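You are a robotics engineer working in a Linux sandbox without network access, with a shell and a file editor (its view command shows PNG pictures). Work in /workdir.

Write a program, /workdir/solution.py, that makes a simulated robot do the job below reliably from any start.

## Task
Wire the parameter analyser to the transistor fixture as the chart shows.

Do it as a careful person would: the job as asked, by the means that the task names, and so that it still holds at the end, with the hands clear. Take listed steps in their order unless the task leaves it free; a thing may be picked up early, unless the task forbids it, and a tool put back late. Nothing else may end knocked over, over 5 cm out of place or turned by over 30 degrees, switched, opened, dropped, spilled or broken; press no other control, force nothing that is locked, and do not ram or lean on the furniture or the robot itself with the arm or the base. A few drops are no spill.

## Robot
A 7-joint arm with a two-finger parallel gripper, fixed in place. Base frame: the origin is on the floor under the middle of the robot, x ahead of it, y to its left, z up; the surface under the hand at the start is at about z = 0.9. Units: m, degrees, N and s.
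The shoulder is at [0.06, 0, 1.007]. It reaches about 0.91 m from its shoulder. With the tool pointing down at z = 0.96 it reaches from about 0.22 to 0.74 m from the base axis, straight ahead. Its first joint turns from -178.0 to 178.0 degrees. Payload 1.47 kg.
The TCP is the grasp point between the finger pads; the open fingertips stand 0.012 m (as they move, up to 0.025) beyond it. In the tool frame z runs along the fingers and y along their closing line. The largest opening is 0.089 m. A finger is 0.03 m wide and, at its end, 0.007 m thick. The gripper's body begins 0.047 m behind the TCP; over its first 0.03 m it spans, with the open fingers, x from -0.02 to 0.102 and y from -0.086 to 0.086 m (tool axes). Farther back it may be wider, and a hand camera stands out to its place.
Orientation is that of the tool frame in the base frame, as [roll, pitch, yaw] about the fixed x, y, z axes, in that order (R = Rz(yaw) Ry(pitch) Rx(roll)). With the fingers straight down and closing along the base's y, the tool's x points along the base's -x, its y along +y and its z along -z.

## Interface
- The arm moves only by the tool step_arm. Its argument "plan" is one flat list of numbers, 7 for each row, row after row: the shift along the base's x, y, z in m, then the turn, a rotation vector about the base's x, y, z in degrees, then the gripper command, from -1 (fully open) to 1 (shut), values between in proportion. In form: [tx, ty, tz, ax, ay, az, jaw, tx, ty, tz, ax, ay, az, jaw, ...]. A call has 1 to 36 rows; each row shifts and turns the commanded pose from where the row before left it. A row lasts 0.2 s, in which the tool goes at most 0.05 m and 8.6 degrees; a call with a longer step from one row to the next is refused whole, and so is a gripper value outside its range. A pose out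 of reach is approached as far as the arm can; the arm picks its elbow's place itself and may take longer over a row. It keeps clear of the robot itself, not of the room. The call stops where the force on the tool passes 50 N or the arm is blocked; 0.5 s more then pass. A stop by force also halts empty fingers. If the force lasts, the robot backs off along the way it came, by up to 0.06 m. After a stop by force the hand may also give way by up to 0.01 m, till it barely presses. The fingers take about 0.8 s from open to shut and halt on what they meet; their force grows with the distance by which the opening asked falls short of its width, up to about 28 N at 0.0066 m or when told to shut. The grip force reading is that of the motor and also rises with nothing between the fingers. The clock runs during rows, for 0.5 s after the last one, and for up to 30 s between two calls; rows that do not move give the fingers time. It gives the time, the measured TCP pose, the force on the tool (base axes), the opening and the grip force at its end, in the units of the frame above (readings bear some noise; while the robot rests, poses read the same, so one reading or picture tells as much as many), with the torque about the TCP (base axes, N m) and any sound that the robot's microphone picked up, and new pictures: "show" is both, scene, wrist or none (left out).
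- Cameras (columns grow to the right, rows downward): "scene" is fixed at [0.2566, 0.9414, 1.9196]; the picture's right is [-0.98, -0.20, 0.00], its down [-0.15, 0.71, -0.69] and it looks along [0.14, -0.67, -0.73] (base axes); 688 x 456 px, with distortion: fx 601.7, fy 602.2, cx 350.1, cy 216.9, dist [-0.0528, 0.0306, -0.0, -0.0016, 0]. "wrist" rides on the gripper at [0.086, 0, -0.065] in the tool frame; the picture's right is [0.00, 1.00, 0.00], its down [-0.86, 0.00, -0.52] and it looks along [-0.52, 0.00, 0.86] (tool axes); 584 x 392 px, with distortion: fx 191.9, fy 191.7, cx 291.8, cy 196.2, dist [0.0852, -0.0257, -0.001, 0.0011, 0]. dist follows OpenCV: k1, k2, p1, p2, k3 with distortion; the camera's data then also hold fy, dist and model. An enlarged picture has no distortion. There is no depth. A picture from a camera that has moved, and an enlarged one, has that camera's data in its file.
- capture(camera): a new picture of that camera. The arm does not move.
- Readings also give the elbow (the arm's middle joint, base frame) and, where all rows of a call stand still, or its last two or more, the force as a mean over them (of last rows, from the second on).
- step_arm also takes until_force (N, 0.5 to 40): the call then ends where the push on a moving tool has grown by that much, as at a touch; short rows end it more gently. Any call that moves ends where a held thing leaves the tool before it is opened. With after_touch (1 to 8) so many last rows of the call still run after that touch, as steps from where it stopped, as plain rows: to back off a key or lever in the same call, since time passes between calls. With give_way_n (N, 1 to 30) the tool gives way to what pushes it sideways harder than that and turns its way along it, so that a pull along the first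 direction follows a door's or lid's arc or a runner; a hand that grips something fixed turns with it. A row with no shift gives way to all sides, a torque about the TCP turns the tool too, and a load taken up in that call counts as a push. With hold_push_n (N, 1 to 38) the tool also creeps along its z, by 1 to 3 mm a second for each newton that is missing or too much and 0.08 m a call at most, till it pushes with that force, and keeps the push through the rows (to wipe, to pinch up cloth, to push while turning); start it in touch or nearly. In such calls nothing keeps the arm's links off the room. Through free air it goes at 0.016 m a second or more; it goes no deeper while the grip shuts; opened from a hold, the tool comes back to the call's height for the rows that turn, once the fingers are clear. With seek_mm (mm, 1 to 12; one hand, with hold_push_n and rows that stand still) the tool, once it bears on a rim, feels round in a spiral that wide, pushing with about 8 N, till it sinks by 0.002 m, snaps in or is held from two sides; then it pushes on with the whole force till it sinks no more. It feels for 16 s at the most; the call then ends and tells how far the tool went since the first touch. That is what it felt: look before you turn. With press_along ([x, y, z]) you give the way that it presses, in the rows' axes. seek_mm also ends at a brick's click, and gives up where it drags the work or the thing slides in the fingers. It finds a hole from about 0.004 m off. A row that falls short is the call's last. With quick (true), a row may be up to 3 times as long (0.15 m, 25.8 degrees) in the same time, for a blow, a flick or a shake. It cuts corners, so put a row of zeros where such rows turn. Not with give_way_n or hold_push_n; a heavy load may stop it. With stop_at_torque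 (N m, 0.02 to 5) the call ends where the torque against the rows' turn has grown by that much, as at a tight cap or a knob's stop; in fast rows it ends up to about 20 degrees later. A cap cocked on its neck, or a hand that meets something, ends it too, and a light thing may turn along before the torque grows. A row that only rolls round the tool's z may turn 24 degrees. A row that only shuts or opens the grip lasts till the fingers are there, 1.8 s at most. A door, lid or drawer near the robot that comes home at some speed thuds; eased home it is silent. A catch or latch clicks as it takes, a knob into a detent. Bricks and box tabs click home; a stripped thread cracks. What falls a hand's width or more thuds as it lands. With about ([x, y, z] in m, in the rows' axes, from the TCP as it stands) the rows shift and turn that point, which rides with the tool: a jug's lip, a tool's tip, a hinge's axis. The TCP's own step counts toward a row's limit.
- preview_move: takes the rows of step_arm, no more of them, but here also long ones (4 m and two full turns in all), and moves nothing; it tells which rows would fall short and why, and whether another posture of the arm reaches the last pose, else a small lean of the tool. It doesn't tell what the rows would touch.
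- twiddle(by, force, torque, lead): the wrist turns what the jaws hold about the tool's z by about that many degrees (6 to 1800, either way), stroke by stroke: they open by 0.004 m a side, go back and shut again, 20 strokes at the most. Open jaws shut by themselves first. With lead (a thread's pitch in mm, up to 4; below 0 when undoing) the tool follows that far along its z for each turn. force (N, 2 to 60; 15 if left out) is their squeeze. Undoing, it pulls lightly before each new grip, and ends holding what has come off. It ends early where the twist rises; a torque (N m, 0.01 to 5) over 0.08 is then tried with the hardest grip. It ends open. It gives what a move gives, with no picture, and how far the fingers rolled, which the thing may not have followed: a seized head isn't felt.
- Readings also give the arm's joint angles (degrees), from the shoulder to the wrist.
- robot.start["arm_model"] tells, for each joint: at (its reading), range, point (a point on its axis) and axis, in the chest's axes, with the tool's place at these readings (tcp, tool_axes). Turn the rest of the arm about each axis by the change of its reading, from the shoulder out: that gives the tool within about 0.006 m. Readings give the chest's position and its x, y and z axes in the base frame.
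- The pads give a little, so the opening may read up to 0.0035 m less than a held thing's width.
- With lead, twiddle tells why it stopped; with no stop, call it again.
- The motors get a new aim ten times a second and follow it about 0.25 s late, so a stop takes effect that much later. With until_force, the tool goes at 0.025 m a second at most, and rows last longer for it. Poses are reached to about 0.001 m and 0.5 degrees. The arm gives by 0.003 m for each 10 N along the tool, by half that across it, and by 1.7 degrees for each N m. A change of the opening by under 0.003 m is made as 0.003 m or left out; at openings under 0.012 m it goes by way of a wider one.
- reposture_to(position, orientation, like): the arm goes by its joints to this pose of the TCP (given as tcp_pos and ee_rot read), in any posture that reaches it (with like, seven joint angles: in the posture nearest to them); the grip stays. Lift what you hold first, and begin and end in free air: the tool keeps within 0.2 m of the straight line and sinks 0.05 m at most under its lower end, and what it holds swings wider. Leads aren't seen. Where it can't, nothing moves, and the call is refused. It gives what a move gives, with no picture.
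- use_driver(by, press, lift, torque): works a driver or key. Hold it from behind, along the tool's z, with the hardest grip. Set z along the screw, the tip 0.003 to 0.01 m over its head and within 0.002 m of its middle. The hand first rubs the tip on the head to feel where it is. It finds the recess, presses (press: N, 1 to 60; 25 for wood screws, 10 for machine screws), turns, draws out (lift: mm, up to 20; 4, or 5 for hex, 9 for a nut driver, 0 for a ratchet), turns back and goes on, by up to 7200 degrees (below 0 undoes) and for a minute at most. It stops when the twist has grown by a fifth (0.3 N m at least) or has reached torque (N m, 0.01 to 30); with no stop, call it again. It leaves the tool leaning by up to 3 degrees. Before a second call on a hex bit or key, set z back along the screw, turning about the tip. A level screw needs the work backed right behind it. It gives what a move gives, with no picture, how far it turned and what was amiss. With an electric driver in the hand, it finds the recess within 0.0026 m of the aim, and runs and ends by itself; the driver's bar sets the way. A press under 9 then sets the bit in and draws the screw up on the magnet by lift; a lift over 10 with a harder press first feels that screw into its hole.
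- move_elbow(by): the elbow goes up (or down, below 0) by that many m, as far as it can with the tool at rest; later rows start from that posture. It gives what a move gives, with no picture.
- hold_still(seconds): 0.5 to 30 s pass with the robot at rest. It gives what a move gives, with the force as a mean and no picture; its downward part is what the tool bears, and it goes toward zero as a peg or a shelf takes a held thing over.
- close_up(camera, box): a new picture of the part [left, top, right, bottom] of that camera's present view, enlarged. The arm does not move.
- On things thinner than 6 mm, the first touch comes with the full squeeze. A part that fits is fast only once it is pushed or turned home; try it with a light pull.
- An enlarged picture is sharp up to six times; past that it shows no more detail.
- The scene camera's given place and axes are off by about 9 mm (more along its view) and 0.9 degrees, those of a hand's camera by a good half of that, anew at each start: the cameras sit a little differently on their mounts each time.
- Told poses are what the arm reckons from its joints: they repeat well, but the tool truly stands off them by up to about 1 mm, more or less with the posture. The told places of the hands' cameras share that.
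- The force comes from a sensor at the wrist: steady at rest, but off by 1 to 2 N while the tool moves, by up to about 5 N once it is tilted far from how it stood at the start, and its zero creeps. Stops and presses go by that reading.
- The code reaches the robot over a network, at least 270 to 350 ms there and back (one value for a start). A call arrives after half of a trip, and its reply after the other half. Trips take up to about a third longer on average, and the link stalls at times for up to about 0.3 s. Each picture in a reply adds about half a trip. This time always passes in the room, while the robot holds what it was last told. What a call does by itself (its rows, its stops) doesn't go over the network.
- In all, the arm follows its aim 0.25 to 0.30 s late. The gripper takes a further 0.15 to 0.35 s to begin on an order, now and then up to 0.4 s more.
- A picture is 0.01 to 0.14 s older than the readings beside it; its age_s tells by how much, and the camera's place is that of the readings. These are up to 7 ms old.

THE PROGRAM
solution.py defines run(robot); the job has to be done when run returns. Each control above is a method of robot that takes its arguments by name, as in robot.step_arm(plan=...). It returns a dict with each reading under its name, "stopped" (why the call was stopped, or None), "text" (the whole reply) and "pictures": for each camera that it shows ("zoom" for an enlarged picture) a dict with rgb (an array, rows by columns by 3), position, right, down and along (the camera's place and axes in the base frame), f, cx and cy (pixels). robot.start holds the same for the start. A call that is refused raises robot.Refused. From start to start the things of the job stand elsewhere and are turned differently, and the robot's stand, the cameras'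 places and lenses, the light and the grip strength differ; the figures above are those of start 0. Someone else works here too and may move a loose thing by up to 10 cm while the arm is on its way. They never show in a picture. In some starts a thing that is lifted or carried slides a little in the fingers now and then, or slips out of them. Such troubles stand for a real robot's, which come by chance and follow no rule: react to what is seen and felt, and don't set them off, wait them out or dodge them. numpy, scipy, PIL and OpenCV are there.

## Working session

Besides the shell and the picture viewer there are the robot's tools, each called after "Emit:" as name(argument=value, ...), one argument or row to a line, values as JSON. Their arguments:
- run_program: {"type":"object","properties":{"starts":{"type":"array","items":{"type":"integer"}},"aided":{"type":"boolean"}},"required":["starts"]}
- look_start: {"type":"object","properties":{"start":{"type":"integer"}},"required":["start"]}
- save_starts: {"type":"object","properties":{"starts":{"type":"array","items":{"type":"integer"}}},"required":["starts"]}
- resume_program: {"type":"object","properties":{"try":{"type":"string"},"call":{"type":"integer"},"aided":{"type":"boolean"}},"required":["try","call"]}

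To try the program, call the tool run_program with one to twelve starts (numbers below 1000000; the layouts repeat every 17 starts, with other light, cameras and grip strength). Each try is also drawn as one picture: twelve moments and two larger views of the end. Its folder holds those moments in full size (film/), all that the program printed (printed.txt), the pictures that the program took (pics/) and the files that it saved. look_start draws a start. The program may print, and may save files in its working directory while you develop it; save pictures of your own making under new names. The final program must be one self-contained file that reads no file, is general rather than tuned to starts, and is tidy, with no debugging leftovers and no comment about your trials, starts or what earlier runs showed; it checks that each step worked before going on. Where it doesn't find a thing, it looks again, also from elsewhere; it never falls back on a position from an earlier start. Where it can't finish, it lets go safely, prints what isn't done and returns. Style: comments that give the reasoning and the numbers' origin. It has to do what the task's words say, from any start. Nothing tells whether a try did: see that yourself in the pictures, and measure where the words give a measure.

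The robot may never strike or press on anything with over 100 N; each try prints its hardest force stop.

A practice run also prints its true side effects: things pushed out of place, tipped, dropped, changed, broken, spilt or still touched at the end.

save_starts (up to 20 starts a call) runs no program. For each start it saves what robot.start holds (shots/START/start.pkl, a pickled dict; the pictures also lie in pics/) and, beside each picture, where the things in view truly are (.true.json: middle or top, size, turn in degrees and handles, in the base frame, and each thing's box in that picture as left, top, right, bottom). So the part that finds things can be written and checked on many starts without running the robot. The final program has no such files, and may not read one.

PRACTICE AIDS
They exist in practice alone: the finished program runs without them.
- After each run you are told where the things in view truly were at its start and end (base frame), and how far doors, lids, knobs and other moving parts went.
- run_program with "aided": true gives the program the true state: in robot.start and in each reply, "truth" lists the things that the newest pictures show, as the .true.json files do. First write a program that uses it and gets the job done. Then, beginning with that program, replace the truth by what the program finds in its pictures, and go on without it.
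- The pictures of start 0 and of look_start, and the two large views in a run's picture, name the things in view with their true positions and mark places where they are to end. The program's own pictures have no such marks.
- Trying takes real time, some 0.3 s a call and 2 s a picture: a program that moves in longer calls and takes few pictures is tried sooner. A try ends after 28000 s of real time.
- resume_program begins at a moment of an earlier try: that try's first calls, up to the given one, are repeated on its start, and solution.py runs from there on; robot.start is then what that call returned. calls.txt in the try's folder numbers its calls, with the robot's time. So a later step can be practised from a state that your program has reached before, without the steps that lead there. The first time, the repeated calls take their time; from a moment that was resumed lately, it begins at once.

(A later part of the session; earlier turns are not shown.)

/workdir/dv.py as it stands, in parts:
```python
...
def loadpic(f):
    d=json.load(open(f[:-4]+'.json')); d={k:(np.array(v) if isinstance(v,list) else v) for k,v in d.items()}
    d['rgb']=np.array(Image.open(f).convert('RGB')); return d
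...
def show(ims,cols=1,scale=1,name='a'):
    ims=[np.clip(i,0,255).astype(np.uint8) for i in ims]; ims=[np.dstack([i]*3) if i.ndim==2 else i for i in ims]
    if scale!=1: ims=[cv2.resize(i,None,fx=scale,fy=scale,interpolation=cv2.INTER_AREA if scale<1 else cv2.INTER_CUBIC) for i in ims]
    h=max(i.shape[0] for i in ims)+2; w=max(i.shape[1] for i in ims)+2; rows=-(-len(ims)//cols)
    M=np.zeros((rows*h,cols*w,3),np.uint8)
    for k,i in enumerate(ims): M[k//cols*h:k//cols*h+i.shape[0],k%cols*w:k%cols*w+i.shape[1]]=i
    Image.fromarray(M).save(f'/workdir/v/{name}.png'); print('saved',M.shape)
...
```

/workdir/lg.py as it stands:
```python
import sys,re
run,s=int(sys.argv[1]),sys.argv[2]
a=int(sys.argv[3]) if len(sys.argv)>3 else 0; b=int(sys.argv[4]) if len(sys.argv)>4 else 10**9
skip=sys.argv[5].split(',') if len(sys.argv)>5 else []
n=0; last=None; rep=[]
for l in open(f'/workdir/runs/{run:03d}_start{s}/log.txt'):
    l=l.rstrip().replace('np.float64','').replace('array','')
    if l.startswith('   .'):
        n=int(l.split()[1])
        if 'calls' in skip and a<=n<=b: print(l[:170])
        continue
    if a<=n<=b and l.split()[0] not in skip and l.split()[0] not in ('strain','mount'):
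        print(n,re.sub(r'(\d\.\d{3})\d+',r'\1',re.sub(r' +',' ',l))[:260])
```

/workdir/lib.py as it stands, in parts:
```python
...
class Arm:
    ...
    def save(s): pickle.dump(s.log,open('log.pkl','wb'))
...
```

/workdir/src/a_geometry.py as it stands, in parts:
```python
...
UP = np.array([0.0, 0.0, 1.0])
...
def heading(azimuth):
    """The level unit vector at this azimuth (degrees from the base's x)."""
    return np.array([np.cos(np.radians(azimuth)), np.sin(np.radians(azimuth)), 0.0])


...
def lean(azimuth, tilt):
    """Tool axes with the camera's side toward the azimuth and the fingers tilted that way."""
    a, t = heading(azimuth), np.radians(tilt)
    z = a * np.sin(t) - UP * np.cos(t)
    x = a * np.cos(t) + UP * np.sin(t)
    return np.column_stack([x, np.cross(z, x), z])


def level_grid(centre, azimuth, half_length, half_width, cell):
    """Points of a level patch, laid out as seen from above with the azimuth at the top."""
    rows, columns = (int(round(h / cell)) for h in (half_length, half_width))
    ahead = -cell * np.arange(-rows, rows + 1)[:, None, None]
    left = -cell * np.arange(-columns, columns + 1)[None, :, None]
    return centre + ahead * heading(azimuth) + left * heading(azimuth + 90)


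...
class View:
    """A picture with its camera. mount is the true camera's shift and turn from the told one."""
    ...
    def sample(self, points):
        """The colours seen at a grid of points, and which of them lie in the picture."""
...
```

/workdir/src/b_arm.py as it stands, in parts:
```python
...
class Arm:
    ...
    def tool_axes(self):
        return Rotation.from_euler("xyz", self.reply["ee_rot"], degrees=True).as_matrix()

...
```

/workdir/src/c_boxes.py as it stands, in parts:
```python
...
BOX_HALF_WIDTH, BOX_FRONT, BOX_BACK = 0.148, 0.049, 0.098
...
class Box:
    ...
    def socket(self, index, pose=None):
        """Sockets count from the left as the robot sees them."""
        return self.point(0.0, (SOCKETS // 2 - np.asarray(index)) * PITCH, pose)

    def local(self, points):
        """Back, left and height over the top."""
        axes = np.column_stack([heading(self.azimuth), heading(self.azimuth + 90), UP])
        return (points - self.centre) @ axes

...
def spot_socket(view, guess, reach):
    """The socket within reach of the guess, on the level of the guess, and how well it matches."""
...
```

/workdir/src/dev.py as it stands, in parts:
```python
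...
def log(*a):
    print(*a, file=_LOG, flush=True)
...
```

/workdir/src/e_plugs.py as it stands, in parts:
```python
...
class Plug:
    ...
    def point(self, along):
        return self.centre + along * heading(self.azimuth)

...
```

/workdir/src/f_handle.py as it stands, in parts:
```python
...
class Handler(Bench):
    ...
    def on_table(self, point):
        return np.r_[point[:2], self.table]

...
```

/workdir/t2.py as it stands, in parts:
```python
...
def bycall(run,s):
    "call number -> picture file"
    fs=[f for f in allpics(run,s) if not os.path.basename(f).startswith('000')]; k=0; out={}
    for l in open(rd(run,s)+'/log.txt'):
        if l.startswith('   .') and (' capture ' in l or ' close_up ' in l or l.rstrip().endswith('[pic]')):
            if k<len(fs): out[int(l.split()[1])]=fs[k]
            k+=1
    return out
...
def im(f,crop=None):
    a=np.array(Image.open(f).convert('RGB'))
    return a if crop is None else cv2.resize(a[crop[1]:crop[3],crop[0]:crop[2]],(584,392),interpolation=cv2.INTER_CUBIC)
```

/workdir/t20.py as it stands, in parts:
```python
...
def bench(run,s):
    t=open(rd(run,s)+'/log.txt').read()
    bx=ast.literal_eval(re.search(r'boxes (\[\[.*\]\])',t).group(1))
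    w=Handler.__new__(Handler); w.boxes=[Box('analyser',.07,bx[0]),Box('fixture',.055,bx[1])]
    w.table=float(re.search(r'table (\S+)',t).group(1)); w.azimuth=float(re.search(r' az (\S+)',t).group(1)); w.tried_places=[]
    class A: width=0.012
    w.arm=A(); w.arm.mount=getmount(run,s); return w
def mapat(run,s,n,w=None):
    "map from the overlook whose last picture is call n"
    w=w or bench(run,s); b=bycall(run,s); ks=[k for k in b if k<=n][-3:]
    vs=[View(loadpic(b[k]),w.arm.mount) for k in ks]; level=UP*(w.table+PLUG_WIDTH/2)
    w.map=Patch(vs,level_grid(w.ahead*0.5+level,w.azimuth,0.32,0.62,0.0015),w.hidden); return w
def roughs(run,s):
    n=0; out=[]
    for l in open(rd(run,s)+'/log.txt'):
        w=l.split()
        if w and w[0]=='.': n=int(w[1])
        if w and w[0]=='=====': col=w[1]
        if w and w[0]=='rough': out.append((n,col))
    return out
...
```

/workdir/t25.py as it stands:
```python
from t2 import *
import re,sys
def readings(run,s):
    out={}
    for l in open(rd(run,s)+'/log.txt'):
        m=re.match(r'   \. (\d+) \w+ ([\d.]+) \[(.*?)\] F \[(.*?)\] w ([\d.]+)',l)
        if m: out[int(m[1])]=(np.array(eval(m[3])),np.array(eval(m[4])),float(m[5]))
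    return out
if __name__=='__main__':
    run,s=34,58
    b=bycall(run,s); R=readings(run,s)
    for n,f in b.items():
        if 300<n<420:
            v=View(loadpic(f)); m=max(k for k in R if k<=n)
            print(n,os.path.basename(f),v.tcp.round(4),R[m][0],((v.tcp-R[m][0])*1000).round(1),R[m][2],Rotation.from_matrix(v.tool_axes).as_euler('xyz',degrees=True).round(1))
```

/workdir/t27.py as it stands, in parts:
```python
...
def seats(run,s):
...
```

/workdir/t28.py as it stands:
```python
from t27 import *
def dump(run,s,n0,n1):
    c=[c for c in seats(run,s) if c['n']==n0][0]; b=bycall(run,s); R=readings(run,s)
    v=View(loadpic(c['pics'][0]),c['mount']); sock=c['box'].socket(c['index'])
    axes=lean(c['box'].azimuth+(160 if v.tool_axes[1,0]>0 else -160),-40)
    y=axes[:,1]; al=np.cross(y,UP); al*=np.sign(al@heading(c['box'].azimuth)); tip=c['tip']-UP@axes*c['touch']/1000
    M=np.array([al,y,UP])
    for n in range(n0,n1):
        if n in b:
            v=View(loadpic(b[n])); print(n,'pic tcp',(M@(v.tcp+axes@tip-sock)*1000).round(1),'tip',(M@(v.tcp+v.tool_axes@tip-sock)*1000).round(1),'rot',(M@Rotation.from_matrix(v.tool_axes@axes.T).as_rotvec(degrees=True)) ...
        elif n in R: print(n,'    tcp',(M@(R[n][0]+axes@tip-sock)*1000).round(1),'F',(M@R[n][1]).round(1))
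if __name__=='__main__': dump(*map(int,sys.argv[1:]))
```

```bash
cd /workdir && cat > t29.py <<'E'
from t27 import *
rows=[]
for s in (51,52,53,54,55,56,57,58,59,61,62,65):
    b=bycall(34,s); R=readings(34,s)
    for c in seats(34,s):
        n=c['n']+3
        if n not in b or n+3 not in R: continue
        v=View(loadpic(b[n])); sock=c['box'].socket(c['index'])
        axes=lean(c['box'].azimuth+(160 if v.tool_axes[1,0]>0 else -160),-40)
        y=axes[:,1]; al=np.cross(y,UP); al*=np.sign(al@heading(c['box'].azimuth)); tip=c['tip']-UP@axes*c['touch']/1000
        M=np.array([al,y,UP]); f=lambda p:M@(p+axes@tip-sock)*1000
        rows.append(np.r_[f(R[n-1][0]),f(v.tcp),f(R[n+1][0]),f(R[n+2][0]),f(R[n-2][0]),c['res'][:1]==['mi']])
A=np.array(rows); np.save('v/A.npy',A); print(len(A))
for k,nm in ((0,'along'),(1,'side')):
    r0,p,r1,r2,rb=A[:,k],A[:,3+k],A[:,6+k],A[:,9+k],A[:,12+k]
    print(nm,'reading before %.2f±%.2f pic %.2f±%.2f after %.2f±%.2f contact %.2f±%.2f'%(r0.mean(),r0.std(),p.mean(),p.std(),r1.mean(),r1.std(),r2.mean(),r2.std()))
    print('  pic-reading std %.2f'%(p-r0).std(),'slope after~pic %.2f'%np.polyfit(p,r1,1)[0],'contact~pic %.2f'%np.polyfit(p,r2,1)[0],'corr(r1,r2) %.2f'%np.corrcoef(r1,r2)[0,1], 'pic~from %.2f'%np.corrcoef(p,rb)[0,1])
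E
python3 t29.py
```

```text
142
along reading before 0.29±1.12 pic 0.86±1.09 after -0.26±1.41 contact 0.19±1.49
  pic-reading std 0.61 slope after~pic 0.67 contact~pic 0.76 corr(r1,r2) 0.95 pic~from 0.70
side reading before 0.65±2.99 pic 0.76±2.92 after 0.44±3.28 contact 0.48±3.18
  pic-reading std 0.64 slope after~pic 1.02 contact~pic 1.01 corr(r1,r2) 0.99 pic~from 0.32
```

```bash
cd /workdir && cat > t30.py <<'E'
import numpy as np
A=np.load('v/A.npy'); ok=(np.abs(A[:,:2])<4).all(1); A=A[ok]; print(len(A))
for k,nm in ((0,'along'),(1,'side'),(2,'up')):
    r0,p,r1,r2,rb=A[:,k],A[:,3+k],A[:,6+k],A[:,9+k],A[:,12+k]
    print(nm,'reading before %.2f±%.2f pic %.2f±%.2f after %.2f±%.2f contact %.2f±%.2f'%(r0.mean(),r0.std(),p.mean(),p.std(),r1.mean(),r1.std(),r2.mean(),r2.std()))
    print('  pic-reading %.2f±%.2f'%((p-r0).mean(),(p-r0).std()),'slope after~pic %.2f'%np.polyfit(p,r1,1)[0],'contact~pic %.2f'%np.polyfit(p,r2,1)[0],'corr(r1,r2) %.2f'%np.corrcoef(r1,r2)[0,1],'after~(pic-r0) %.2f'%np.polyfit(p-r0,r2,1)[0])
print(A[A[:,15]>0][:,[3,4,9,10]].round(1))
E
python3 t30.py
```

```text
136
along reading before 0.08±0.42 pic 0.67±0.64 after -0.53±0.66 contact -0.09±0.66
  pic-reading 0.60±0.60 slope after~pic -0.78 contact~pic -0.70 corr(r1,r2) 0.76 after~(pic-r0) -0.83
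side reading before 0.03±0.50 pic 0.16±0.69 after -0.23±0.73 contact -0.17±0.59
  pic-reading 0.13±0.64 slope after~pic -0.85 contact~pic -0.64 corr(r1,r2) 0.78 after~(pic-r0) -0.75
up reading before 5.71±0.32 pic 5.65±0.46 after 6.21±0.55 contact -2.81±1.62
  pic-reading -0.06±0.45 slope after~pic -0.91 contact~pic -0.74 corr(r1,r2) 0.06 after~(pic-r0) -0.69
[[-0.1  1.1  0.8 -0.6]
 [ 0.4  0.7  0.2 -1. ]
 [-0.6  0.6  0.6 -0.6]
 [ 0.2  0.3  0.1 -0.2]
 [ 0.8  0.9  0.3 -0.9]
 [ 0.2  1.8  0.5 -1.1]
 [-0.  -0.8  0.4 -0.4]
 [-0.2 -0.7  0.1  1.3]
 [-0.3 -1.2 -0.9  1.1]
 [ 0.6  0.7 -0.4 -0.7]
 [ 0.4  0.5 -0.9 -0.5]
 [ 0.6 -1.2  0.3  0.8]]
```

```bash
cd /workdir && cat > t29.py <<'E'
from t27 import *
rows=[]
for s in (51,52,53,54,55,56,58,59,61,62,65):
    b=bycall(34,s); R=readings(34,s); own=[]
    for c in seats(34,s):
        n=c['n']+3
        if n not in b or n+3 not in R: continue
        v=View(loadpic(b[n]),c['mount']); sock=c['box'].socket(c['index'])
        y=v.tool_axes[:,1]*np.sign(v.tool_axes[1,1])
        p,sc=spot_socket(v,sock,0.005)
        if sc>0.85: own.append([(p-sock)@y*1000,(v.tcp-R[n-1][0])@y*1000,c['box'].name=='fixture'])
    own=np.array(own)
    if len(own): print(s,len(own),own[:,0].round(1)); rows+=list(own[:,:2]-own[:,:2].mean(0))
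A=np.array(rows); print(A.std(0),np.polyfit(A[:,1],A[:,0],1),np.corrcoef(A.T)[0,1])
E
python3 t29.py; python3 t28.py 34 58 611 656 | grep -v '  F' | grep pic; python3 t28.py 34 51 207 243 | awk '/pic/{print; getline; print; getline; print}'
```

```text
51 4 [ 0.4 -0.6  0.4 -0.8]
52 9 [-0.5 -0.6 -0.2 -0.5 -0.7 -0.3 -0.3 -0.5 -0.9]
53 8 [-0.3 -0.1 -0.4 -0.4 -0.3  0.2 -0.2 -0.5]
54 9 [-0.4 -0.4 -0.1 -0.5 -0.4 -0.2 -0.4 -0.4  0. ]
55 3 [-1.4 -0.6 -0.6]
56 9 [-0.   0.1 -0.   0.3  0.1  0.1  0.1  0.3  0.3]
58 11 [ 0.1 -0.3 -0.1 -0.4 -0.2 -0.5 -0.5 -0.3 -0.4 -0.5 -0.4]
59 7 [-0.3 -0.2 -0.6  0.2 -0.6 -0.6 -0.3]
61 8 [ 0.4  0.   0.8  0.7  0.6  0.5 -0.1  0.3]
62 8 [-0.5 -0.1 -0.8 -0.4  0.2  0.1 -0.2 -0.2]
65 3 [-0.9 -1.  -1.2]
[0.2608 0.3812] [-0.0378 -0.    ] -0.05527518558678289
210 pic tcp [-0.1  1.1  6. ] tip [-0.3  0.9  5.9] rot [-0.28  0.17  0.06]
211     tcp [ 0.2 -0.3  6. ] F [0.2 0.2 0.1]
212     tcp [ 0.8 -0.6  0.6] F [ 0.1 -0.1  0.5]
219 pic tcp [2.9 0.1 5.2] tip [2.8 0.1 5.2] rot [-0.04  0.1   0.08]
220     tcp [ 3.  -0.6  6.4] F [ 0.2  0.2 -0.1]
221     tcp [ 2.6 -0.5  0.5] F [0.3 0.3 1.2]
228 pic tcp [-3.   0.   5.4] tip [-3.1 -0.4  5.3] rot [-0.07  0.18 -0.66]
229     tcp [-2.9 -0.1  6.8] F [ 0.3  0.3 -0.2]
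230     tcp [-2.2 -0.4  0.4] F [0.  0.2 1.1]
237 pic tcp [5.4 0.2 5.5] tip [5.4 0.5 5.5] rot [ 0.18 -0.02  0.28]
238     tcp [ 5.5 -0.1  6.6] F [0.6 0.5 0.2]
239     tcp [ 6.3 -0.2 -0.1] F [0.8 0.3 0.3]Traceback (most recent call last):
  File "/workdir/t28.py", line 12, in <module>
    if __name__=='__main__': dump(*map(int,sys.argv[1:]))
                             ~~~~^^^^^^^^^^^^^^^^^^^^^^^^
  File "/workdir/t28.py", line 3, in dump
    c=[c for c in seats(run,s) if c['n']==n0][0]; b=bycall(run,s); R=readings(run,s)
      ~~~~~~~~~~~~~~~~~~~~~~~~~~~~~~~~~~~~~~~^^^
IndexError: list index out of range
```

```bash
cd /workdir && cat > t29.py <<'E'
from t27 import *
rows=[]
for s in (51,52,53,54,55,56,58,59,61,62,65):
    b=bycall(34,s); R=readings(34,s); L=open(rd(34,s)+'/log.txt').read()
    for c in seats(34,s):
        n=c['n']+3
        if n not in b or n+14 not in R or c['res'][:1] not in (['se'],['st']): continue
        v=View(loadpic(b[n]),c['mount']); sock=c['box'].socket(c['index'])
        sg=1 if v.tool_axes[1,0]>0 else -1
        axes=lean(c['box'].azimuth+160*sg,-40)
        y=axes[:,1]; al=np.cross(y,UP); al*=np.sign(al@heading(c['box'].azimuth)); M=np.array([al,y,UP])
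        m=n+2
        while m in R and R[m][2]<0.018: m+=1
        z=R[n+1][1]
        ks=range(n+3,m-2)
        # unloaded position = position + compliance*force
        P=np.array([M@(R[k][0]-R[n+1][0]) for k in ks])*1000; F=np.array([M@(R[k][1]-z) for k in ks])
        deep=P[:,2]<-10
        if deep.sum()<2: continue
        rows.append([s,c['box'].name=='fixture',sg,c['res'][0]=='st',*P[deep].mean(0)[:2],*F[deep].mean(0)[:2],c['touch'],c['tip'][0]*1000,c['tip'][2]*1000])
A=np.array(rows,float); print(len(A))
for nm,sel in (('all',A[:,0]>0),('ana',A[:,1]==0),('fix',A[:,1]==1),('sg+',A[:,2]>0),('sg-',A[:,2]<0),('stuck',A[:,3]==1),('seated',A[:,3]==0)):
    print(nm,sel.sum(),A[sel,4:].mean(0).round(2),A[sel,4:].std(0).round(2))
for s in np.unique(A[:,0]): print(s,(A[:,0]==s).sum(),A[A[:,0]==s,3:].mean(0).round(2))
print(np.corrcoef(A[:,3:].T).round(2))
E
python3 t29.py
```

```text
117
all 117 [ 0.51  0.11 -0.49  0.14 -0.04 12.4  50.42] [0.68 0.54 0.52 1.05 1.09 0.99 0.95]
ana 57 [ 0.39  0.06 -0.45 -0.84 -0.17 12.33 50.42] [0.74 0.52 0.43 0.43 0.97 0.97 0.77]
fix 60 [ 0.63  0.16 -0.53  1.07  0.09 12.47 50.42] [0.59 0.55 0.58 0.46 1.18 1.01 1.09]
sg+ 55 [ 0.42  0.06 -0.43 -0.87 -0.17 12.32 50.42] [0.72 0.53 0.41 0.4  0.98 0.98 0.79]
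sg- 62 [ 0.59  0.16 -0.55  1.04  0.08 12.48 50.42] [0.63 0.54 0.59 0.48 1.16 1.   1.07]
stuck 28 [ 0.41  0.13 -0.66 -0.14 -0.09 12.15 50.6 ] [0.61 0.54 0.42 1.16 0.83 1.24 1.18]
seated 89 [ 0.54  0.11 -0.44  0.23 -0.02 12.48 50.36] [0.69 0.54 0.53 1.   1.16 0.89 0.86]
51.0 8 [ 0.25  0.11  0.31 -0.39  0.18  0.17 13.17 49.7 ]
52.0 14 [ 0.07  0.54  0.35 -0.46  0.22  0.12 12.82 50.07]
53.0 12 [ 0.33  0.39 -0.19 -0.63 -0.04 -0.56 12.86 49.99]
54.0 14 [ 0.14  0.59  0.07 -0.31  0.28 -0.36 12.12 50.86]
55.0 4 [ 0.5  -0.18  0.04 -0.59 -0.19 -0.92 12.55 50.44]
56.0 12 [ 0.25  1.56  0.2  -0.11  0.27  1.3  11.74 50.79]
58.0 14 [ 0.43  1.01 -0.16 -0.58  0.06 -0.01 12.15 50.45]
59.0 14 [ 0.14  0.19  0.19 -0.62  0.07 -0.01 12.48 50.5 ]
61.0 11 [ 0.18 -0.16  0.58 -0.59  0.21 -0.3  12.54 50.42]
62.0 8 [ 0.38  0.38  0.08 -0.59  0.23 -0.34 12.27 50.46]
65.0 6 [ 0.17  0.38 -0.48 -0.7  -0.01 -0.23 11.72 50.97]
[[ 1.   -0.08  0.01 -0.18 -0.15 -0.03 -0.14  0.11]
 [-0.08  1.   -0.08  0.3   0.15  0.27 -0.07 -0.02]
 [ 0.01 -0.08  1.    0.07  0.22  0.02  0.07 -0.18]
 [-0.18  0.3   0.07  1.   -0.06  0.11  0.02 -0.01]
 [-0.15  0.15  0.22 -0.06  1.    0.11  0.09 -0.05]
 [-0.03  0.27  0.02  0.11  0.11  1.   -0.2   0.13]
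 [-0.14 -0.07  0.07  0.02  0.09 -0.2   1.   -0.64]
 [ 0.11 -0.02 -0.18 -0.01 -0.05  0.13 -0.64  1.  ]]
```

```bash
cd /workdir && python3 lg.py 34 55 416 497 | grep push | cut -c1-110;  python3 lg.py 34 51 888 989 | grep 'push\|take\|touch\|landed' | cut -c1-110; python3 lg.py 34 61 974 1051 | grep push | cut -c1-110; python3 lg.py 34 62 633 714 | grep push | cut -c1-110
cat > t26.py <<'E'
from t2 import *
b=bycall(34,55); c=bycall(34,51)
show([im(b[81]),im(b[399]),im(b[400]),im(b[21] if 21 in b else b[min(k for k in b if k>33)]),im(c[min(k for k in c if k>888)]),im(c[min(k for k in c if k>254)])],3,1)
E
python3 t26.py
```

```text
426 push missed 0.2:3(1) 0.2:6(2) 0.3:9(1)
436 push missed 0.3:2(0) 0.3:6(2) 0.4:9(2)
450 push missed 3.3:3(0) 3.6:5(2) 3.6:8(3) 3.8:10(1) 3.8:13(1) R 4.0:13(1) 4.1:15(1)
461 push missed 0.1:3(1) 0.2:6(2) 0.1:8(0) 0.2:11(2)
471 push missed 0.1:3(1) 0.1:6(1) -0.1:9(2)
481 push missed 0.1:3(0) 0.2:6(2) 0.2:8(1)
491 push missed 0.3:3(0) 0.2:6(1) 0.3:8(3)
896 take [0.392 0.395 0.900] az 110 tilt 50 roll 0 open 0.022 crowding 0.0
898 landed 0.1
904 touch -2.1
914 push missed 0.0:3(2) 0.0:6(2) 0.2:9(2)
924 push missed -0.1:3(0) -0.2:6(2) -0.2:8(3)
937 push missed 3.3:2(1) 3.4:5(2) 3.9:8(1) 3.9:10(1) 3.9:13(2) 3.8:16(2)
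947 push missed -0.3:2(1) -0.1:6(1) -0.2:8(3)
961 push missed 0.1:3(0) 0.8:6(2) 3.5:4(3) 3.9:7(1) 3.9:10(2) 3.9:12(3) 3.9:16(1)
972 push missed -0.1:4(1) -0.1:6(2) -0.1:8(1) -0.1:12(2)
982 push missed 0.2:4(1) 0.4:6(1) 0.2:11(4)
984 push missed 0.4:3(1) 0.3:7(2) 0.4:8(1)
994 push missed 0.1:2(1) 0.1:6(3) 0.2:9(4)
1004 push missed 0.1:3(1) 0.3:6(2) 0.2:8(0)
1015 push missed 0.2:3(1) 0.3:6(2) 0.3:8(2) 0.2:11(2)
1025 push missed 0.3:3(1) 0.4:5(1) 0.4:9(3)
1040 push missed 2.0:2(2) 4.2:4(1) 4.3:6(1) 4.3:9(2) 4.4:12(1) 4.4:14(1) R 4.6:14(4) 4.6:17(3)
1050 push missed 0.1:3(1) 0.1:7(2) 0.1:9(1)
644 push missed -0.2:3(1) -0.1:6(0) -0.1:8(1) -0.2:11(1)
654 push missed 0.1:3(1) 0.2:6(1) 0.1:8(1)
665 push missed -0.3:4(0) -0.1:6(2) 0.3:8(2) 0.2:11(2)
675 push missed 0.1:4(2) 0.2:6(3) 0.3:9(2)
685 push missed 0.1:4(1) 0.1:6(3) 0.3:9(2)
696 push missed 0.3:4(2) 0.4:6(2) 0.4:8(1) 0.4:11(2)
707 push missed 0.3:3(1) 0.3:6(2) 0.4:8(1) 0.3:11(2)
saved (788, 1758, 3)
```

View /workdir/v/a.png

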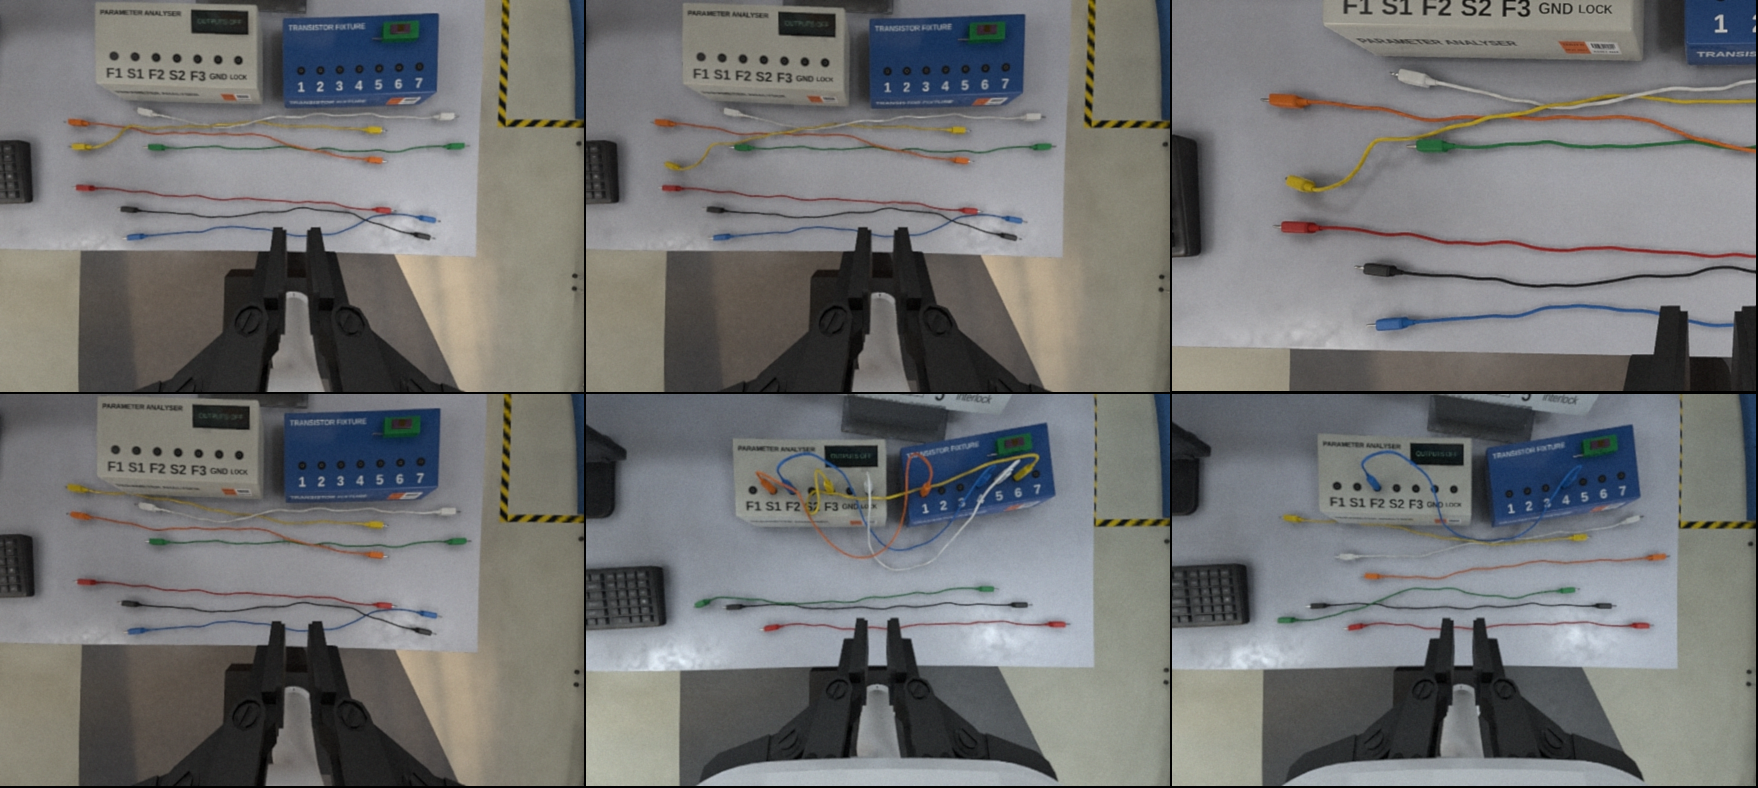

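```bash
cd /workdir
python3 lg.py 34 55 33 78 calls,rough,others | grep -v 'capture\|close_up\|repo' | cut -c1-120 | sed -n '5,60p'; python3 lg.py 34 51 254 330 rough,others,push | cut -c1-150;  python3 lg.py 34 61 226 400 rough,others,push,landed,width | cut -c1-150
```

```text
41 relocate to [0.536 0.485 0.900] swing 0.0 failures 0
41 take [0.631 0.486 0.900] az 74 tilt 30 roll 0 open 0.026 crowding 2.5
   . 42 step 87.2 [0.6291, 0.4762, 0.9503] F [0.1, -0.3, -0.5] w 0.0264 q [31, 39, 5, 72, 20, 45, -50]
   . 43 step 90.1 [0.6286, 0.4756, 0.93] F [-0.3, -0.5, 0.4] w 0.0264 q [31, 40, 6, 74, 20, 42, -51] stopped in row 10: 
43 landed 1.6
   . 44 step 91.1 [0.6288, 0.4756, 0.93] F [-0.3, -0.4, -0.2] w 0.0264 q [31, 40, 6, 74, 20, 42, -51]
   . 45 step 92.7 [0.6288, 0.4756, 0.9311] F [0.3, -0.7, -0.2] w 0.0132 q [31, 40, 6, 74, 20, 42, -51]  [pic]
45 width 0.013
   . 46 step 95.0 [0.6151, 0.4738, 0.936] F [1.0, -2.6, -0.8] w 0.0132 q [32, 37, 6, 78, 20, 42, -49] stopped in row 3: 
46 caught [ 1. -2.6 -0.8] [0.615 0.473 0.936 ]
   . 47 step 96.0 [0.6245, 0.4756, 0.9369] F [0.1, -1.6, -0.7] w 0.0132 q [32, 39, 6, 75, 19, 43, -49]
47 peel 0.33
   . 48 step 99.5 [0.5921, 0.4505, 0.9685] F [2.7, -3.0, -3.2] w 0.0132 q [30, 28, 6, 87, 21, 42, -50] stopped in row 5:
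48 caught [ 2.7 -3. -3.2] [0.592 0.450 0.968]
   . 49 step 100.5 [0.598, 0.4568, 0.9642] F [1.4, -2.3, -1.8] w 0.0132 q [31, 30, 6, 84, 20, 42, -49]
   . 50 step 102.1 [0.5938, 0.456, 0.9625] F [2.2, -3.4, -2.7] w 0.0132 q [31, 30, 6, 86, 20, 41, -49] stopped in row 1:
50 caught [ 2.2 -3.4 -2.7] [0.593 0.456 0.962]
   . 51 step 103.1 [0.5975, 0.457, 0.9638] F [1.3, -2.6, -2.3] w 0.0132 q [31, 30, 6, 84, 20, 42, -49]
   . 52 step 106.1 [0.5975, 0.4575, 0.9311] F [-0.2, -0.4, 0.5] w 0.0132 q [30, 32, 7, 87, 21, 37, -51] stopped in row 1
   . 53 step 107.5 [0.5975, 0.4575, 0.931] F [0.0, -0.6, -0.1] w 0.024 q [30, 32, 7, 87, 21, 37, -51]
   . 54 step 109.7 [0.5978, 0.4574, 1.1396] F [-0.1, -0.9, 0.1] w 0.024 q [31, 32, 6, 54, 14, 69, -39]
54 ===== yellow analyser 4
   . 56 step 114.0 [0.3807, 0.0069, 1.2587] F [-0.6, -0.5, 0.7] w 0.012 q [0, -45, 0, 117, 0, 77, 0]
   . 61 step 123.6 [0.586, 0.4268, 1.0184] F [0.0, -0.5, -0.4] w 0.012 q [23, 22, 13, 89, 19, 44, -48]
62 close [(([0.599, 0.472, 0.908]), (72.4), 0.93)]
62 relocate to [0.536 0.471 0.900] swing 3.500 failures 0
   . 63 step 131.1 [0.5858, 0.428, 1.1384] F [0.0, -0.7, -0.1] w 0.012 q [24, 22, 12, 70, 15, 63, -41]
   . 66 step 139.0 [0.5421, 0.4519, 1.0519] F [-0.8, -0.4, 0.7] w 0.012 q [26, 22, 29, 84, -40, 60, 67]
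67 cord grasp [0.599 0.411 0.900] 121.181 cost 0.054 8
67 take [0.599 0.411 0.900] az 121 tilt 0 roll 0 open 0.013 crowding 0.0
   . 68 step 144.8 [0.6004, 0.4109, 0.9437] F [-0.2, 0.1, 0.1] w 0.012 q [18, 54, 42, 48, -33, 86, -71]
   . 69 step 147.3 [0.6001, 0.411, 0.9258] F [-0.3, -0.4, 0.6] w 0.012 q [17, 54, 42, 52, -33, 83, -70] stopped in row 8
69 landed 1.6
   . 70 step 149.1 [0.5994, 0.4113, 0.9281] F [0.1, 0.3, -0.3] w 0.012 q [17, 53, 42, 52, -33, 83, -70]
   . 71 step 150.5 [0.5995, 0.4113, 0.9277] F [0.4, 0.1, -0.2] w 0.0031 q [17, 53, 42, 52, -33, 83, -70]  [pic]
71 width 0.003
   . 72 step 152.2 [0.5975, 0.4096, 0.9328] F [1.6, -1.0, -0.2] w 0.0031 q [17, 52, 42, 53, -32, 83, -70] stopped in row
72 caught [ 1.6 -1. -0.2] [0.597 0.409 0.932]
   . 73 step 153.3 [0.5998, 0.4122, 0.9318] F [1.8, -2.4, -0.4] w 0.0029 q [18, 53, 42, 51, -33, 84, -71]
73 peel 0.27
   . 74 step 170.5 [0.5265, 0.1435, 1.2233] F [0.0, 0.4, -0.2] w 0.0029 q [-16, 16, 47, 57, -13, 110, -96]
   . 75 step 186.5 [0.5345, 0.4132, 0.9533] F [-0.2, 0.2, 0.0] w 0.0029 q [12, 40, 45, 72, -28, 77, -65]
   . 76 step 189.2 [0.5351, 0.4139, 0.9272] F [-0.4, 0.0, 0.9] w 0.0029 q [10, 42, 46, 75, -30, 74, -64] stopped in row 
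   . 77 step 190.7 [0.535, 0.4139, 0.9272] F [-0.1, 0.2, -0.2] w 0.0139 q [10, 42, 46, 75, -30, 74, -64]
   . 78 step 192.7 [0.5335, 0.414, 1.0987] F [-0.5, 0.4, -0.5] w 0.0139 q [33, 51, 39, 20, -32, 111, -73]  out of reach,
78 ===== yellow analyser 4
254 ===== yellow analyser 4
262 close [(([0.581, 0.383, 0.908]), (85.3), 0.96)]
262 relocate to [0.484 0.382 0.900] swing 0.0 failures 0
262 take [0.581 0.383 0.900] az 85 tilt 15 roll 0 open 0.022 crowding 4.2
264 landed 0.7
266 width 0.012
267 caught [ 1. -2. -0.1] [0.561 0.377 0.936]
268 peel 0.33
269 caught [ 2.6 -2.3 -2.3] [0.540 0.355 0.971]
271 caught [ 1.9 -1.4 -1.5] [0.539 0.359 0.962]
275 ===== yellow analyser 4
283 close [(([0.545, 0.369, 0.908]), (79.8), 0.95)]
283 relocate to [0.484 0.369 0.900] swing 0.0 failures 0
283 take [0.545 0.369 0.900] az 80 tilt 30 roll 0 open 0.022 crowding 0.0
285 landed 0.5
287 width 0.013
288 caught [ 1.6 -1.2 -1. ] [0.536 0.357 0.939]
289 peel 0.33
290 caught [ 2.4 -1.2 -3.7] [0.536 0.331 0.976]
292 caught [ 2.4 -1.5 -2.7] [0.533 0.339 0.966]
296 ===== yellow analyser 4
304 close [(([0.538, 0.354, 0.908]), (71.3), 0.9)]
304 relocate to [0.484 0.354 0.900] swing 3.499 failures 0
304 take [0.538 0.354 0.900] az 71 tilt 30 roll 0 open 0.022 crowding 0.0
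306 landed 0.3
308 width 0.012
309 caught [ 1.3 0. -0.7] [0.526 0.344 0.940]
310 peel 0.33
315 ===== yellow analyser 4
323 close [(([0.482, 0.349, 0.908]), (64.3), 0.63)]
323 take [0.482 0.349 0.900] az 64 tilt 50 roll 0 open 0.022 crowding 0.0
325 landed 0.2
327 width 0.013
327 tip [13.057 -0. 49.740]
226 ===== yellow analyser 4
234 close [(([0.542, 0.245, 0.908]), (99.1), 0.78)]
234 relocate to [0.444 0.312 0.900] swing 0.0 failures 0
234 take [0.542 0.245 0.900] az 289 tilt 50 roll 0 open 0.026 crowding 26.7
239 caught [ 0.4 -1.6 -0.3] [0.515 0.259 0.945]
240 peel 0.2
241 caught [ 2.4 -1.1 -7.6] [0.500 0.107 1.110]
243 caught [ 1.3 -1. -2.1] [0.477 0.198 1.044]
247 ===== yellow analyser 4
255 close [(([ 0.580, -0.377 , 0.908]), (-73.9), 0.96)]
255 relocate to [ 0.517 -0.395 0.900] swing -0.500 failures 0
255 take [ 0.580 -0.377 0.900] az -74 tilt 0 roll 0 open 0.022 crowding 0.0
264 ===== yellow analyser 4
272 close [(([0.472 , 0.197, 0.908]), (96.6), 0.93)]
272 relocate to [0.442 0.292 0.900] swing 0.0 failures 0
272 take [0.472 0.197 0.900] az 277 tilt 30 roll -15 open 0.022 crowding 0.0
277 caught [ 1.2 -1.5 0. ] [0.475 0.218 0.954]
279 caught [ 1.4 -1.8 -0.5] [0.474 0.218 0.954]
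283 ===== yellow analyser 4
291 close [(([0.469, 0.201 , 0.908]), (96.1), 0.91)]
291 relocate to [0.441 0.292 0.900] swing 0.0 failures 1
291 take [0.469 0.201 0.900] az 276 tilt 30 roll -15 open 0.022 crowding 0.0
296 caught [ 1.7 -1.2 -0.4] [0.473 0.218 0.953]
298 caught [ 2.1 -1.5 -0.4] [0.473 0.218 0.954]
302 ===== yellow analyser 4
310 close [(([0.467, 0.201, 0.908]), (97.6), 0.91)]
310 relocate to [0.438 0.289 0.900] swing 0.0 failures 2
315 cord grasp [0.486 0.147 0.900] -45.868 cost 0.047 32
315 take [0.486 0.147 0.900] az -46 tilt 0 roll 0 open 0.013 crowding 0.6
320 caught [ 0.9 -0.8 -0.6] [0.486 0.150 0.945]
321 peel 0.33
322 caught [ 0.8 0. -1.7] [0.467 0.066 1.030]
324 caught [ 1.5 -1.3 -1.8] [0.466 0.110 1.005]
328 ===== yellow analyser 4
336 close [(([0.423 , 0.153, 0.908]), (100.6), 0.8)]
336 take [0.423 0.153 0.900] az 101 tilt 50 roll 0 open 0.022 crowding 25.3
340 tip [11.110 -0. 51.994]
341 caught [ 1. -0.8 -3.7] [0.472 0.107 1.060]
346 TROUBLE the plug did not go into the analyser: the lead is caught
347 ===== yellow analyser 4
355 close [(([0.425, 0.157, 0.908]), (102.1), 0.89)]
355 relocate to [0.370 0.166 0.900] swing 0.0 failures 1
355 take [0.425 0.157 0.900] az 102 tilt 50 roll 0 open 0.022 crowding 23.3
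360 caught [ 0.8 -1.2 -0.3] [0.421 0.139 0.949]
361 peel 0.33
362 caught [ 3.4 -1.3 -2.5] [0.418 0.082 1.011]
364 caught [ 4.5 -1.7 -3.6] [0.414 0.094 0.999]
368 ===== yellow analyser 4
376 close [(([0.404, 0.109, 0.908]), (80.6), 0.58)]
376 take [0.404 0.109 0.900] az 81 tilt 50 roll 0 open 0.022 crowding 0.6
383 TROUBLE the fingers did not get hold of the lead
385 ===== yellow fixture 5
393 close [(([ 0.518, -0.394, 0.908]), (-76.4), 0.96)]
393 take [ 0.518 -0.394 0.900] az -76 tilt 50 roll 0 open 0.022 crowding 0.0
397 tip [12.969 -0. 48.643]
```

```bash
cd /workdir && cat > t31.py <<'E'
from t20 import *
def maps(items,crop=(60,330,80,750),scale=1,cols=2):
    L=[]
    for run,s,n in items:
        ns=[k for k,_ in roughs(run,s) if k>=n]; w=mapat(run,s,ns[0])
        a=np.clip(w.map.tone*170,0,255).astype(np.uint8)[crop[0]:crop[1],crop[2]:crop[3]].copy()
        cv2.putText(a,f'{s}@{ns[0]}',(2,14),0,0.5,(255,0,255),1); L.append(a)
    show(L,cols,scale)
if __name__=='__main__':
    run=int(sys.argv[1]); maps([(run,*map(int,x.split('@'))) for x in sys.argv[2:]],scale=1.25)
E
python3 t31.py 34 61@28 61@226 61@247 61@264 61@328 61@385 61@765 61@850
```

```text
saved (1360, 1680, 3)
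```

View /workdir/v/a.png

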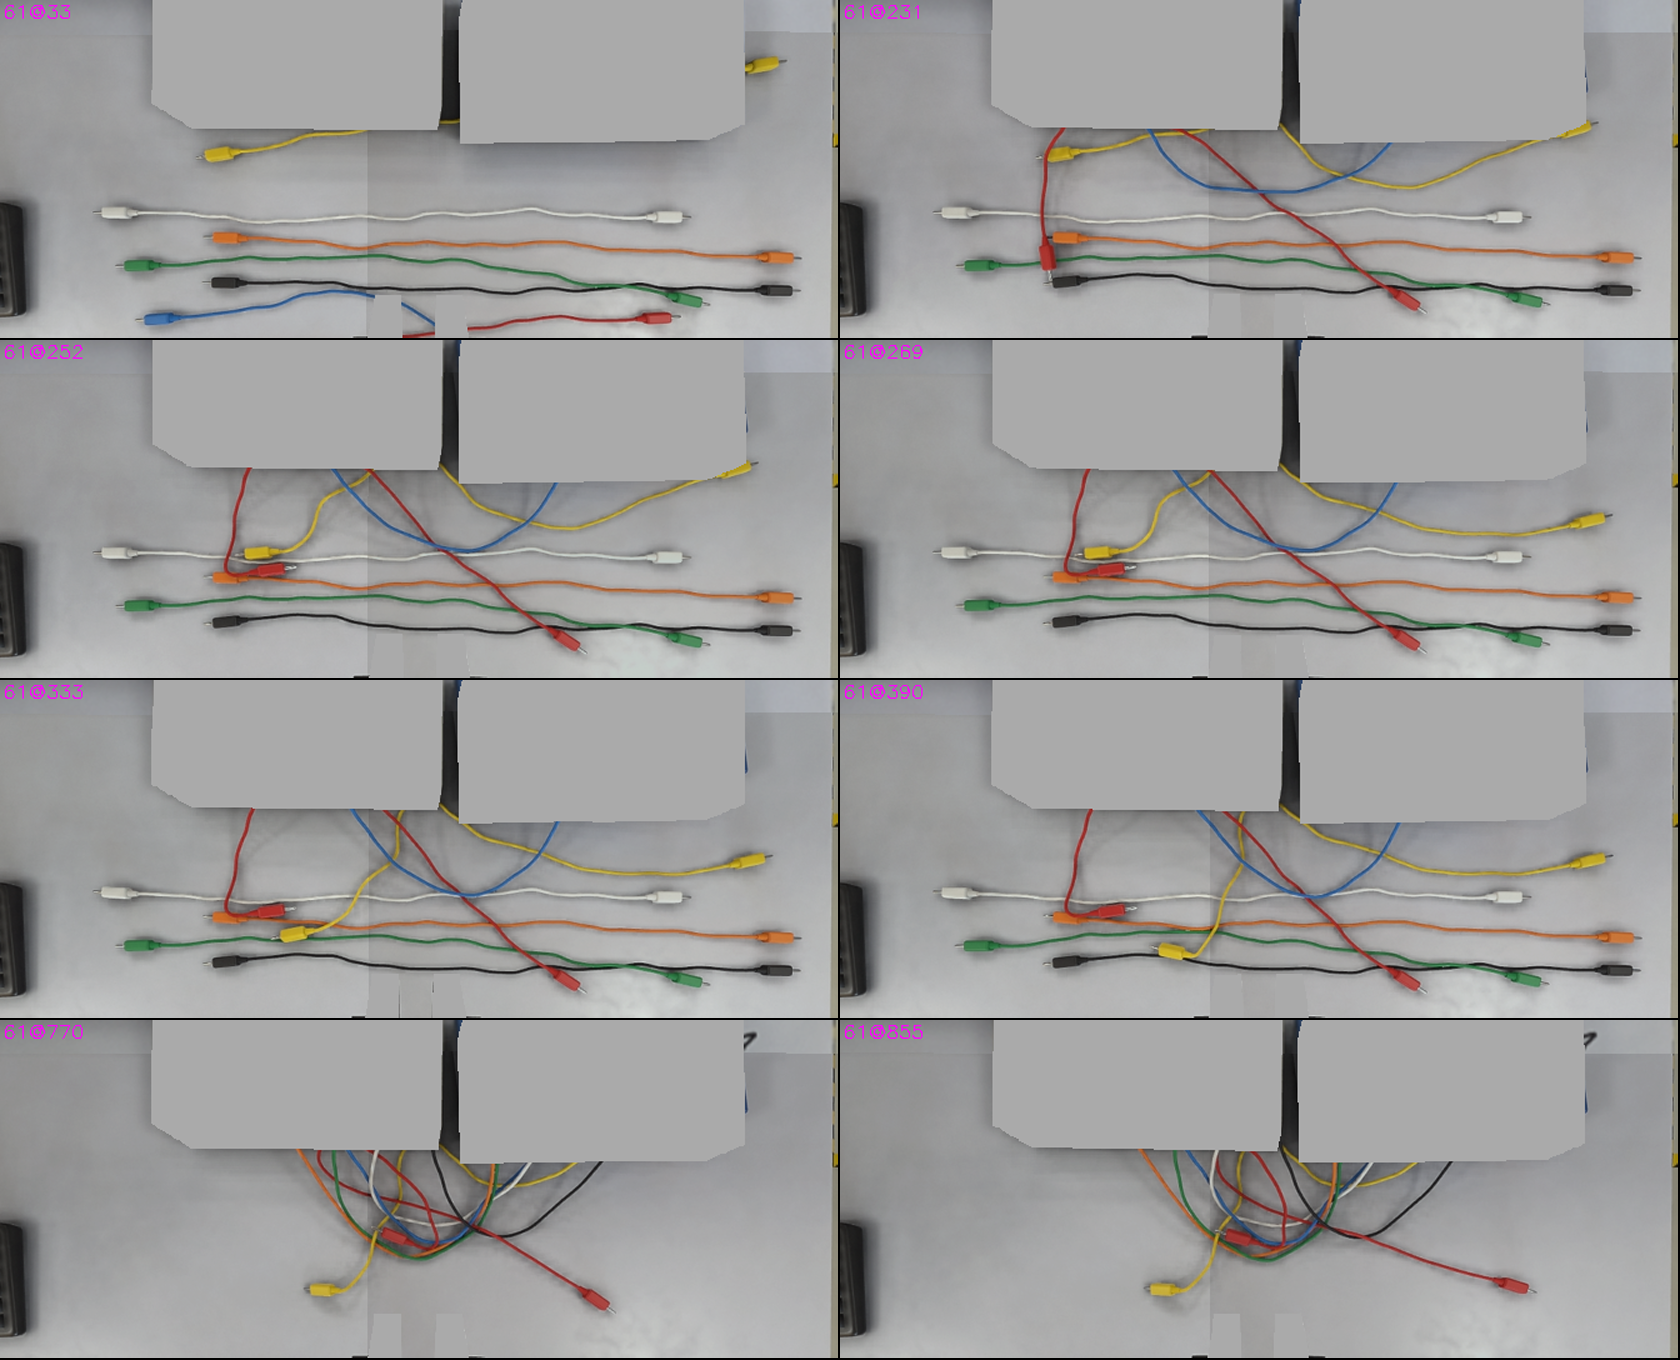

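```bash
cd /workdir && python3 lg.py 34 65 539 800 rough,others,push,landed,width,close,relocate,tip | cut -c1-110; cat > t26.py <<'E'
from t20 import *
def corner(run,s,f,ana=0):
    w=bench(run,s); bx=w.boxes[0]; v=View(loadpic(f),w.arm.mount)
    g=level_grid(w.on_table(bx.point(-BOX_FRONT-0.01,-0.11))+UP*0.002,bx.azimuth,0.06,0.11,0.0005)
    a=v.sample(g)[0]; a=a*170/np.percentile(a,70)
    loc=bx.local(g)
    for back,left in ((-BOX_FRONT,-BOX_HALF_WIDTH),(-BOX_FRONT+.02,-BOX_HALF_WIDTH+.02)):
        i,j=np.unravel_index(np.argmin(np.hypot(loc[...,0]-back,loc[...,1]-left)),loc.shape[:2]); cv2.circle(a,(int(j),int(i)),3,(255,0,255),-1)
    return a
if __name__=='__main__':
  L=[]
  for s,ns in ((61,(32,231,333,390)),(65,(32,544,652,775)),(62,(32,193,304,440))):
    b=bycall(34,s)
    for n in ns:
        k=[m for m in b if m<=n and 'wrist' in b[m]][-1]; L.append(corner(34,s,b[k+2]))
  show(L,4,1)
E
python3 t26.py
```

```text
539 ===== yellow analyser 4
547 take [0.597 0.314 0.900] az 288 tilt 50 roll 0 open 0.026 crowding 1.4
552 caught [-0.3 -3.1 -2.3] [0.573 0.329 0.943]
553 peel 0.33
554 caught [ 1.6 -1.5 -7.8] [0.552 0.195 1.094]
556 caught [ 1.1 -2.2 -3.9] [0.529 0.255 1.048]
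560 ===== yellow analyser 4
568 take [ 0.610 -0.323 0.900] az -83 tilt 15 roll 0 open 0.019 crowding 4.4
573 caught [-0.1 2.1 -0.6] [ 0.539 -0.330 0.955]
574 peel 0.33
575 caught [ 1.4 0.3 -7.1] [ 0.533 -0.012 1.264]
577 caught [-0.2 1.8 -1. ] [ 0.530 -0.328 0.968]
581 ===== yellow analyser 4
597 take [0.517 0.263 0.900] az 101 tilt 50 roll 0 open 0.022 crowding 23.6
602 caught [ 1.1 -0.5 -2.5] [0.527 0.196 1.023]
607 TROUBLE the plug did not go into the analyser: the lead is caught
608 ===== yellow analyser 4
616 take [0.516 0.260 0.900] az 88 tilt 50 roll 0 open 0.022 crowding 34.2
621 caught [ 0.5 -1.2 0.1] [0.512 0.241 0.948]
622 peel 0.33
623 caught [-0.1 -0.5 -1. ] [0.498 0.164 1.029]
625 caught [ 2. -1.7 -2.2] [0.489 0.188 1.007]
629 ===== yellow analyser 4
641 take [0.470 0.205 0.900] az 80 tilt 50 roll 0 open 0.022 crowding 8.1
645 TROUBLE the fingers did not get hold of the lead
647 ===== yellow analyser 4
659 take [0.470 0.205 0.900] az 80 tilt 50 roll 0 open 0.022 crowding 5.8
664 caught [ 1. -0.7 0.3] [0.464 0.189 0.95 ]
665 peel 0.33
666 caught [ 3.9 -0.5 -2.4] [0.445 0.101 1.039]
668 caught [ 1.8 -1.2 -1.1] [0.439 0.153 1.003]
672 ===== yellow analyser 4
684 take [0.441 0.160 0.900] az 68 tilt 50 roll 0 open 0.022 crowding 15.3
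689 caught [ 0.2 -0.4 -2.8] [0.524 0.148 1.073]
694 TROUBLE the plug did not go into the analyser: the lead is caught
695 ===== yellow analyser 4
711 take [0.442 0.153 0.900] az 47 tilt 50 roll 0 open 0.022 crowding 5.0
716 caught [ 1.7 -0.2 -0.2] [0.426 0.147 0.950]
717 peel 0.33
718 TROUBLE the lead slipped out
720 ===== yellow fixture 5
732 take [ 0.530 -0.322 0.900] az -83 tilt 50 roll 10 open 0.022 crowding 0.0
737 caught [ 0.1 2.9 -2.1] [ 0.507 -0.304 0.950]
738 peel 0.33
739 caught [ 1.1 1.1 -6.1] [ 0.462 -0.047 1.215 ]
741 caught [ 0.9 3. -2.8] [ 0.450 -0.266 1.006]
745 ===== yellow fixture 5
757 take [ 0.450 -0.279 0.900] az 108 tilt 30 roll 10 open 0.022 crowding 0.0
762 caught [ 0.3 2. -0.7] [ 0.459 -0.300 0.954]
763 peel 0.33
764 caught [ 3. 1.2 -5.5] [ 0.393 -0.018 1.227 ]
766 caught [-0.4 1.2 -1.2] [ 0.439 -0.274 1.020]
770 ===== yellow fixture 5
775 measured analyser [ 0.674 0.181 0.971 -0.537 -0.001 ] 0.974
782 take [ 0.445 -0.276 0.900] az 117 tilt 30 roll 20 open 0.022 crowding 0.0
787 caught [ 1.2 0.8 -1. ] [ 0.459 -0.291 0.955]
788 peel 0.33
789 TROUBLE the lead slipped out
791 ===== yellow fixture 5
saved (729, 1772, 3)
```

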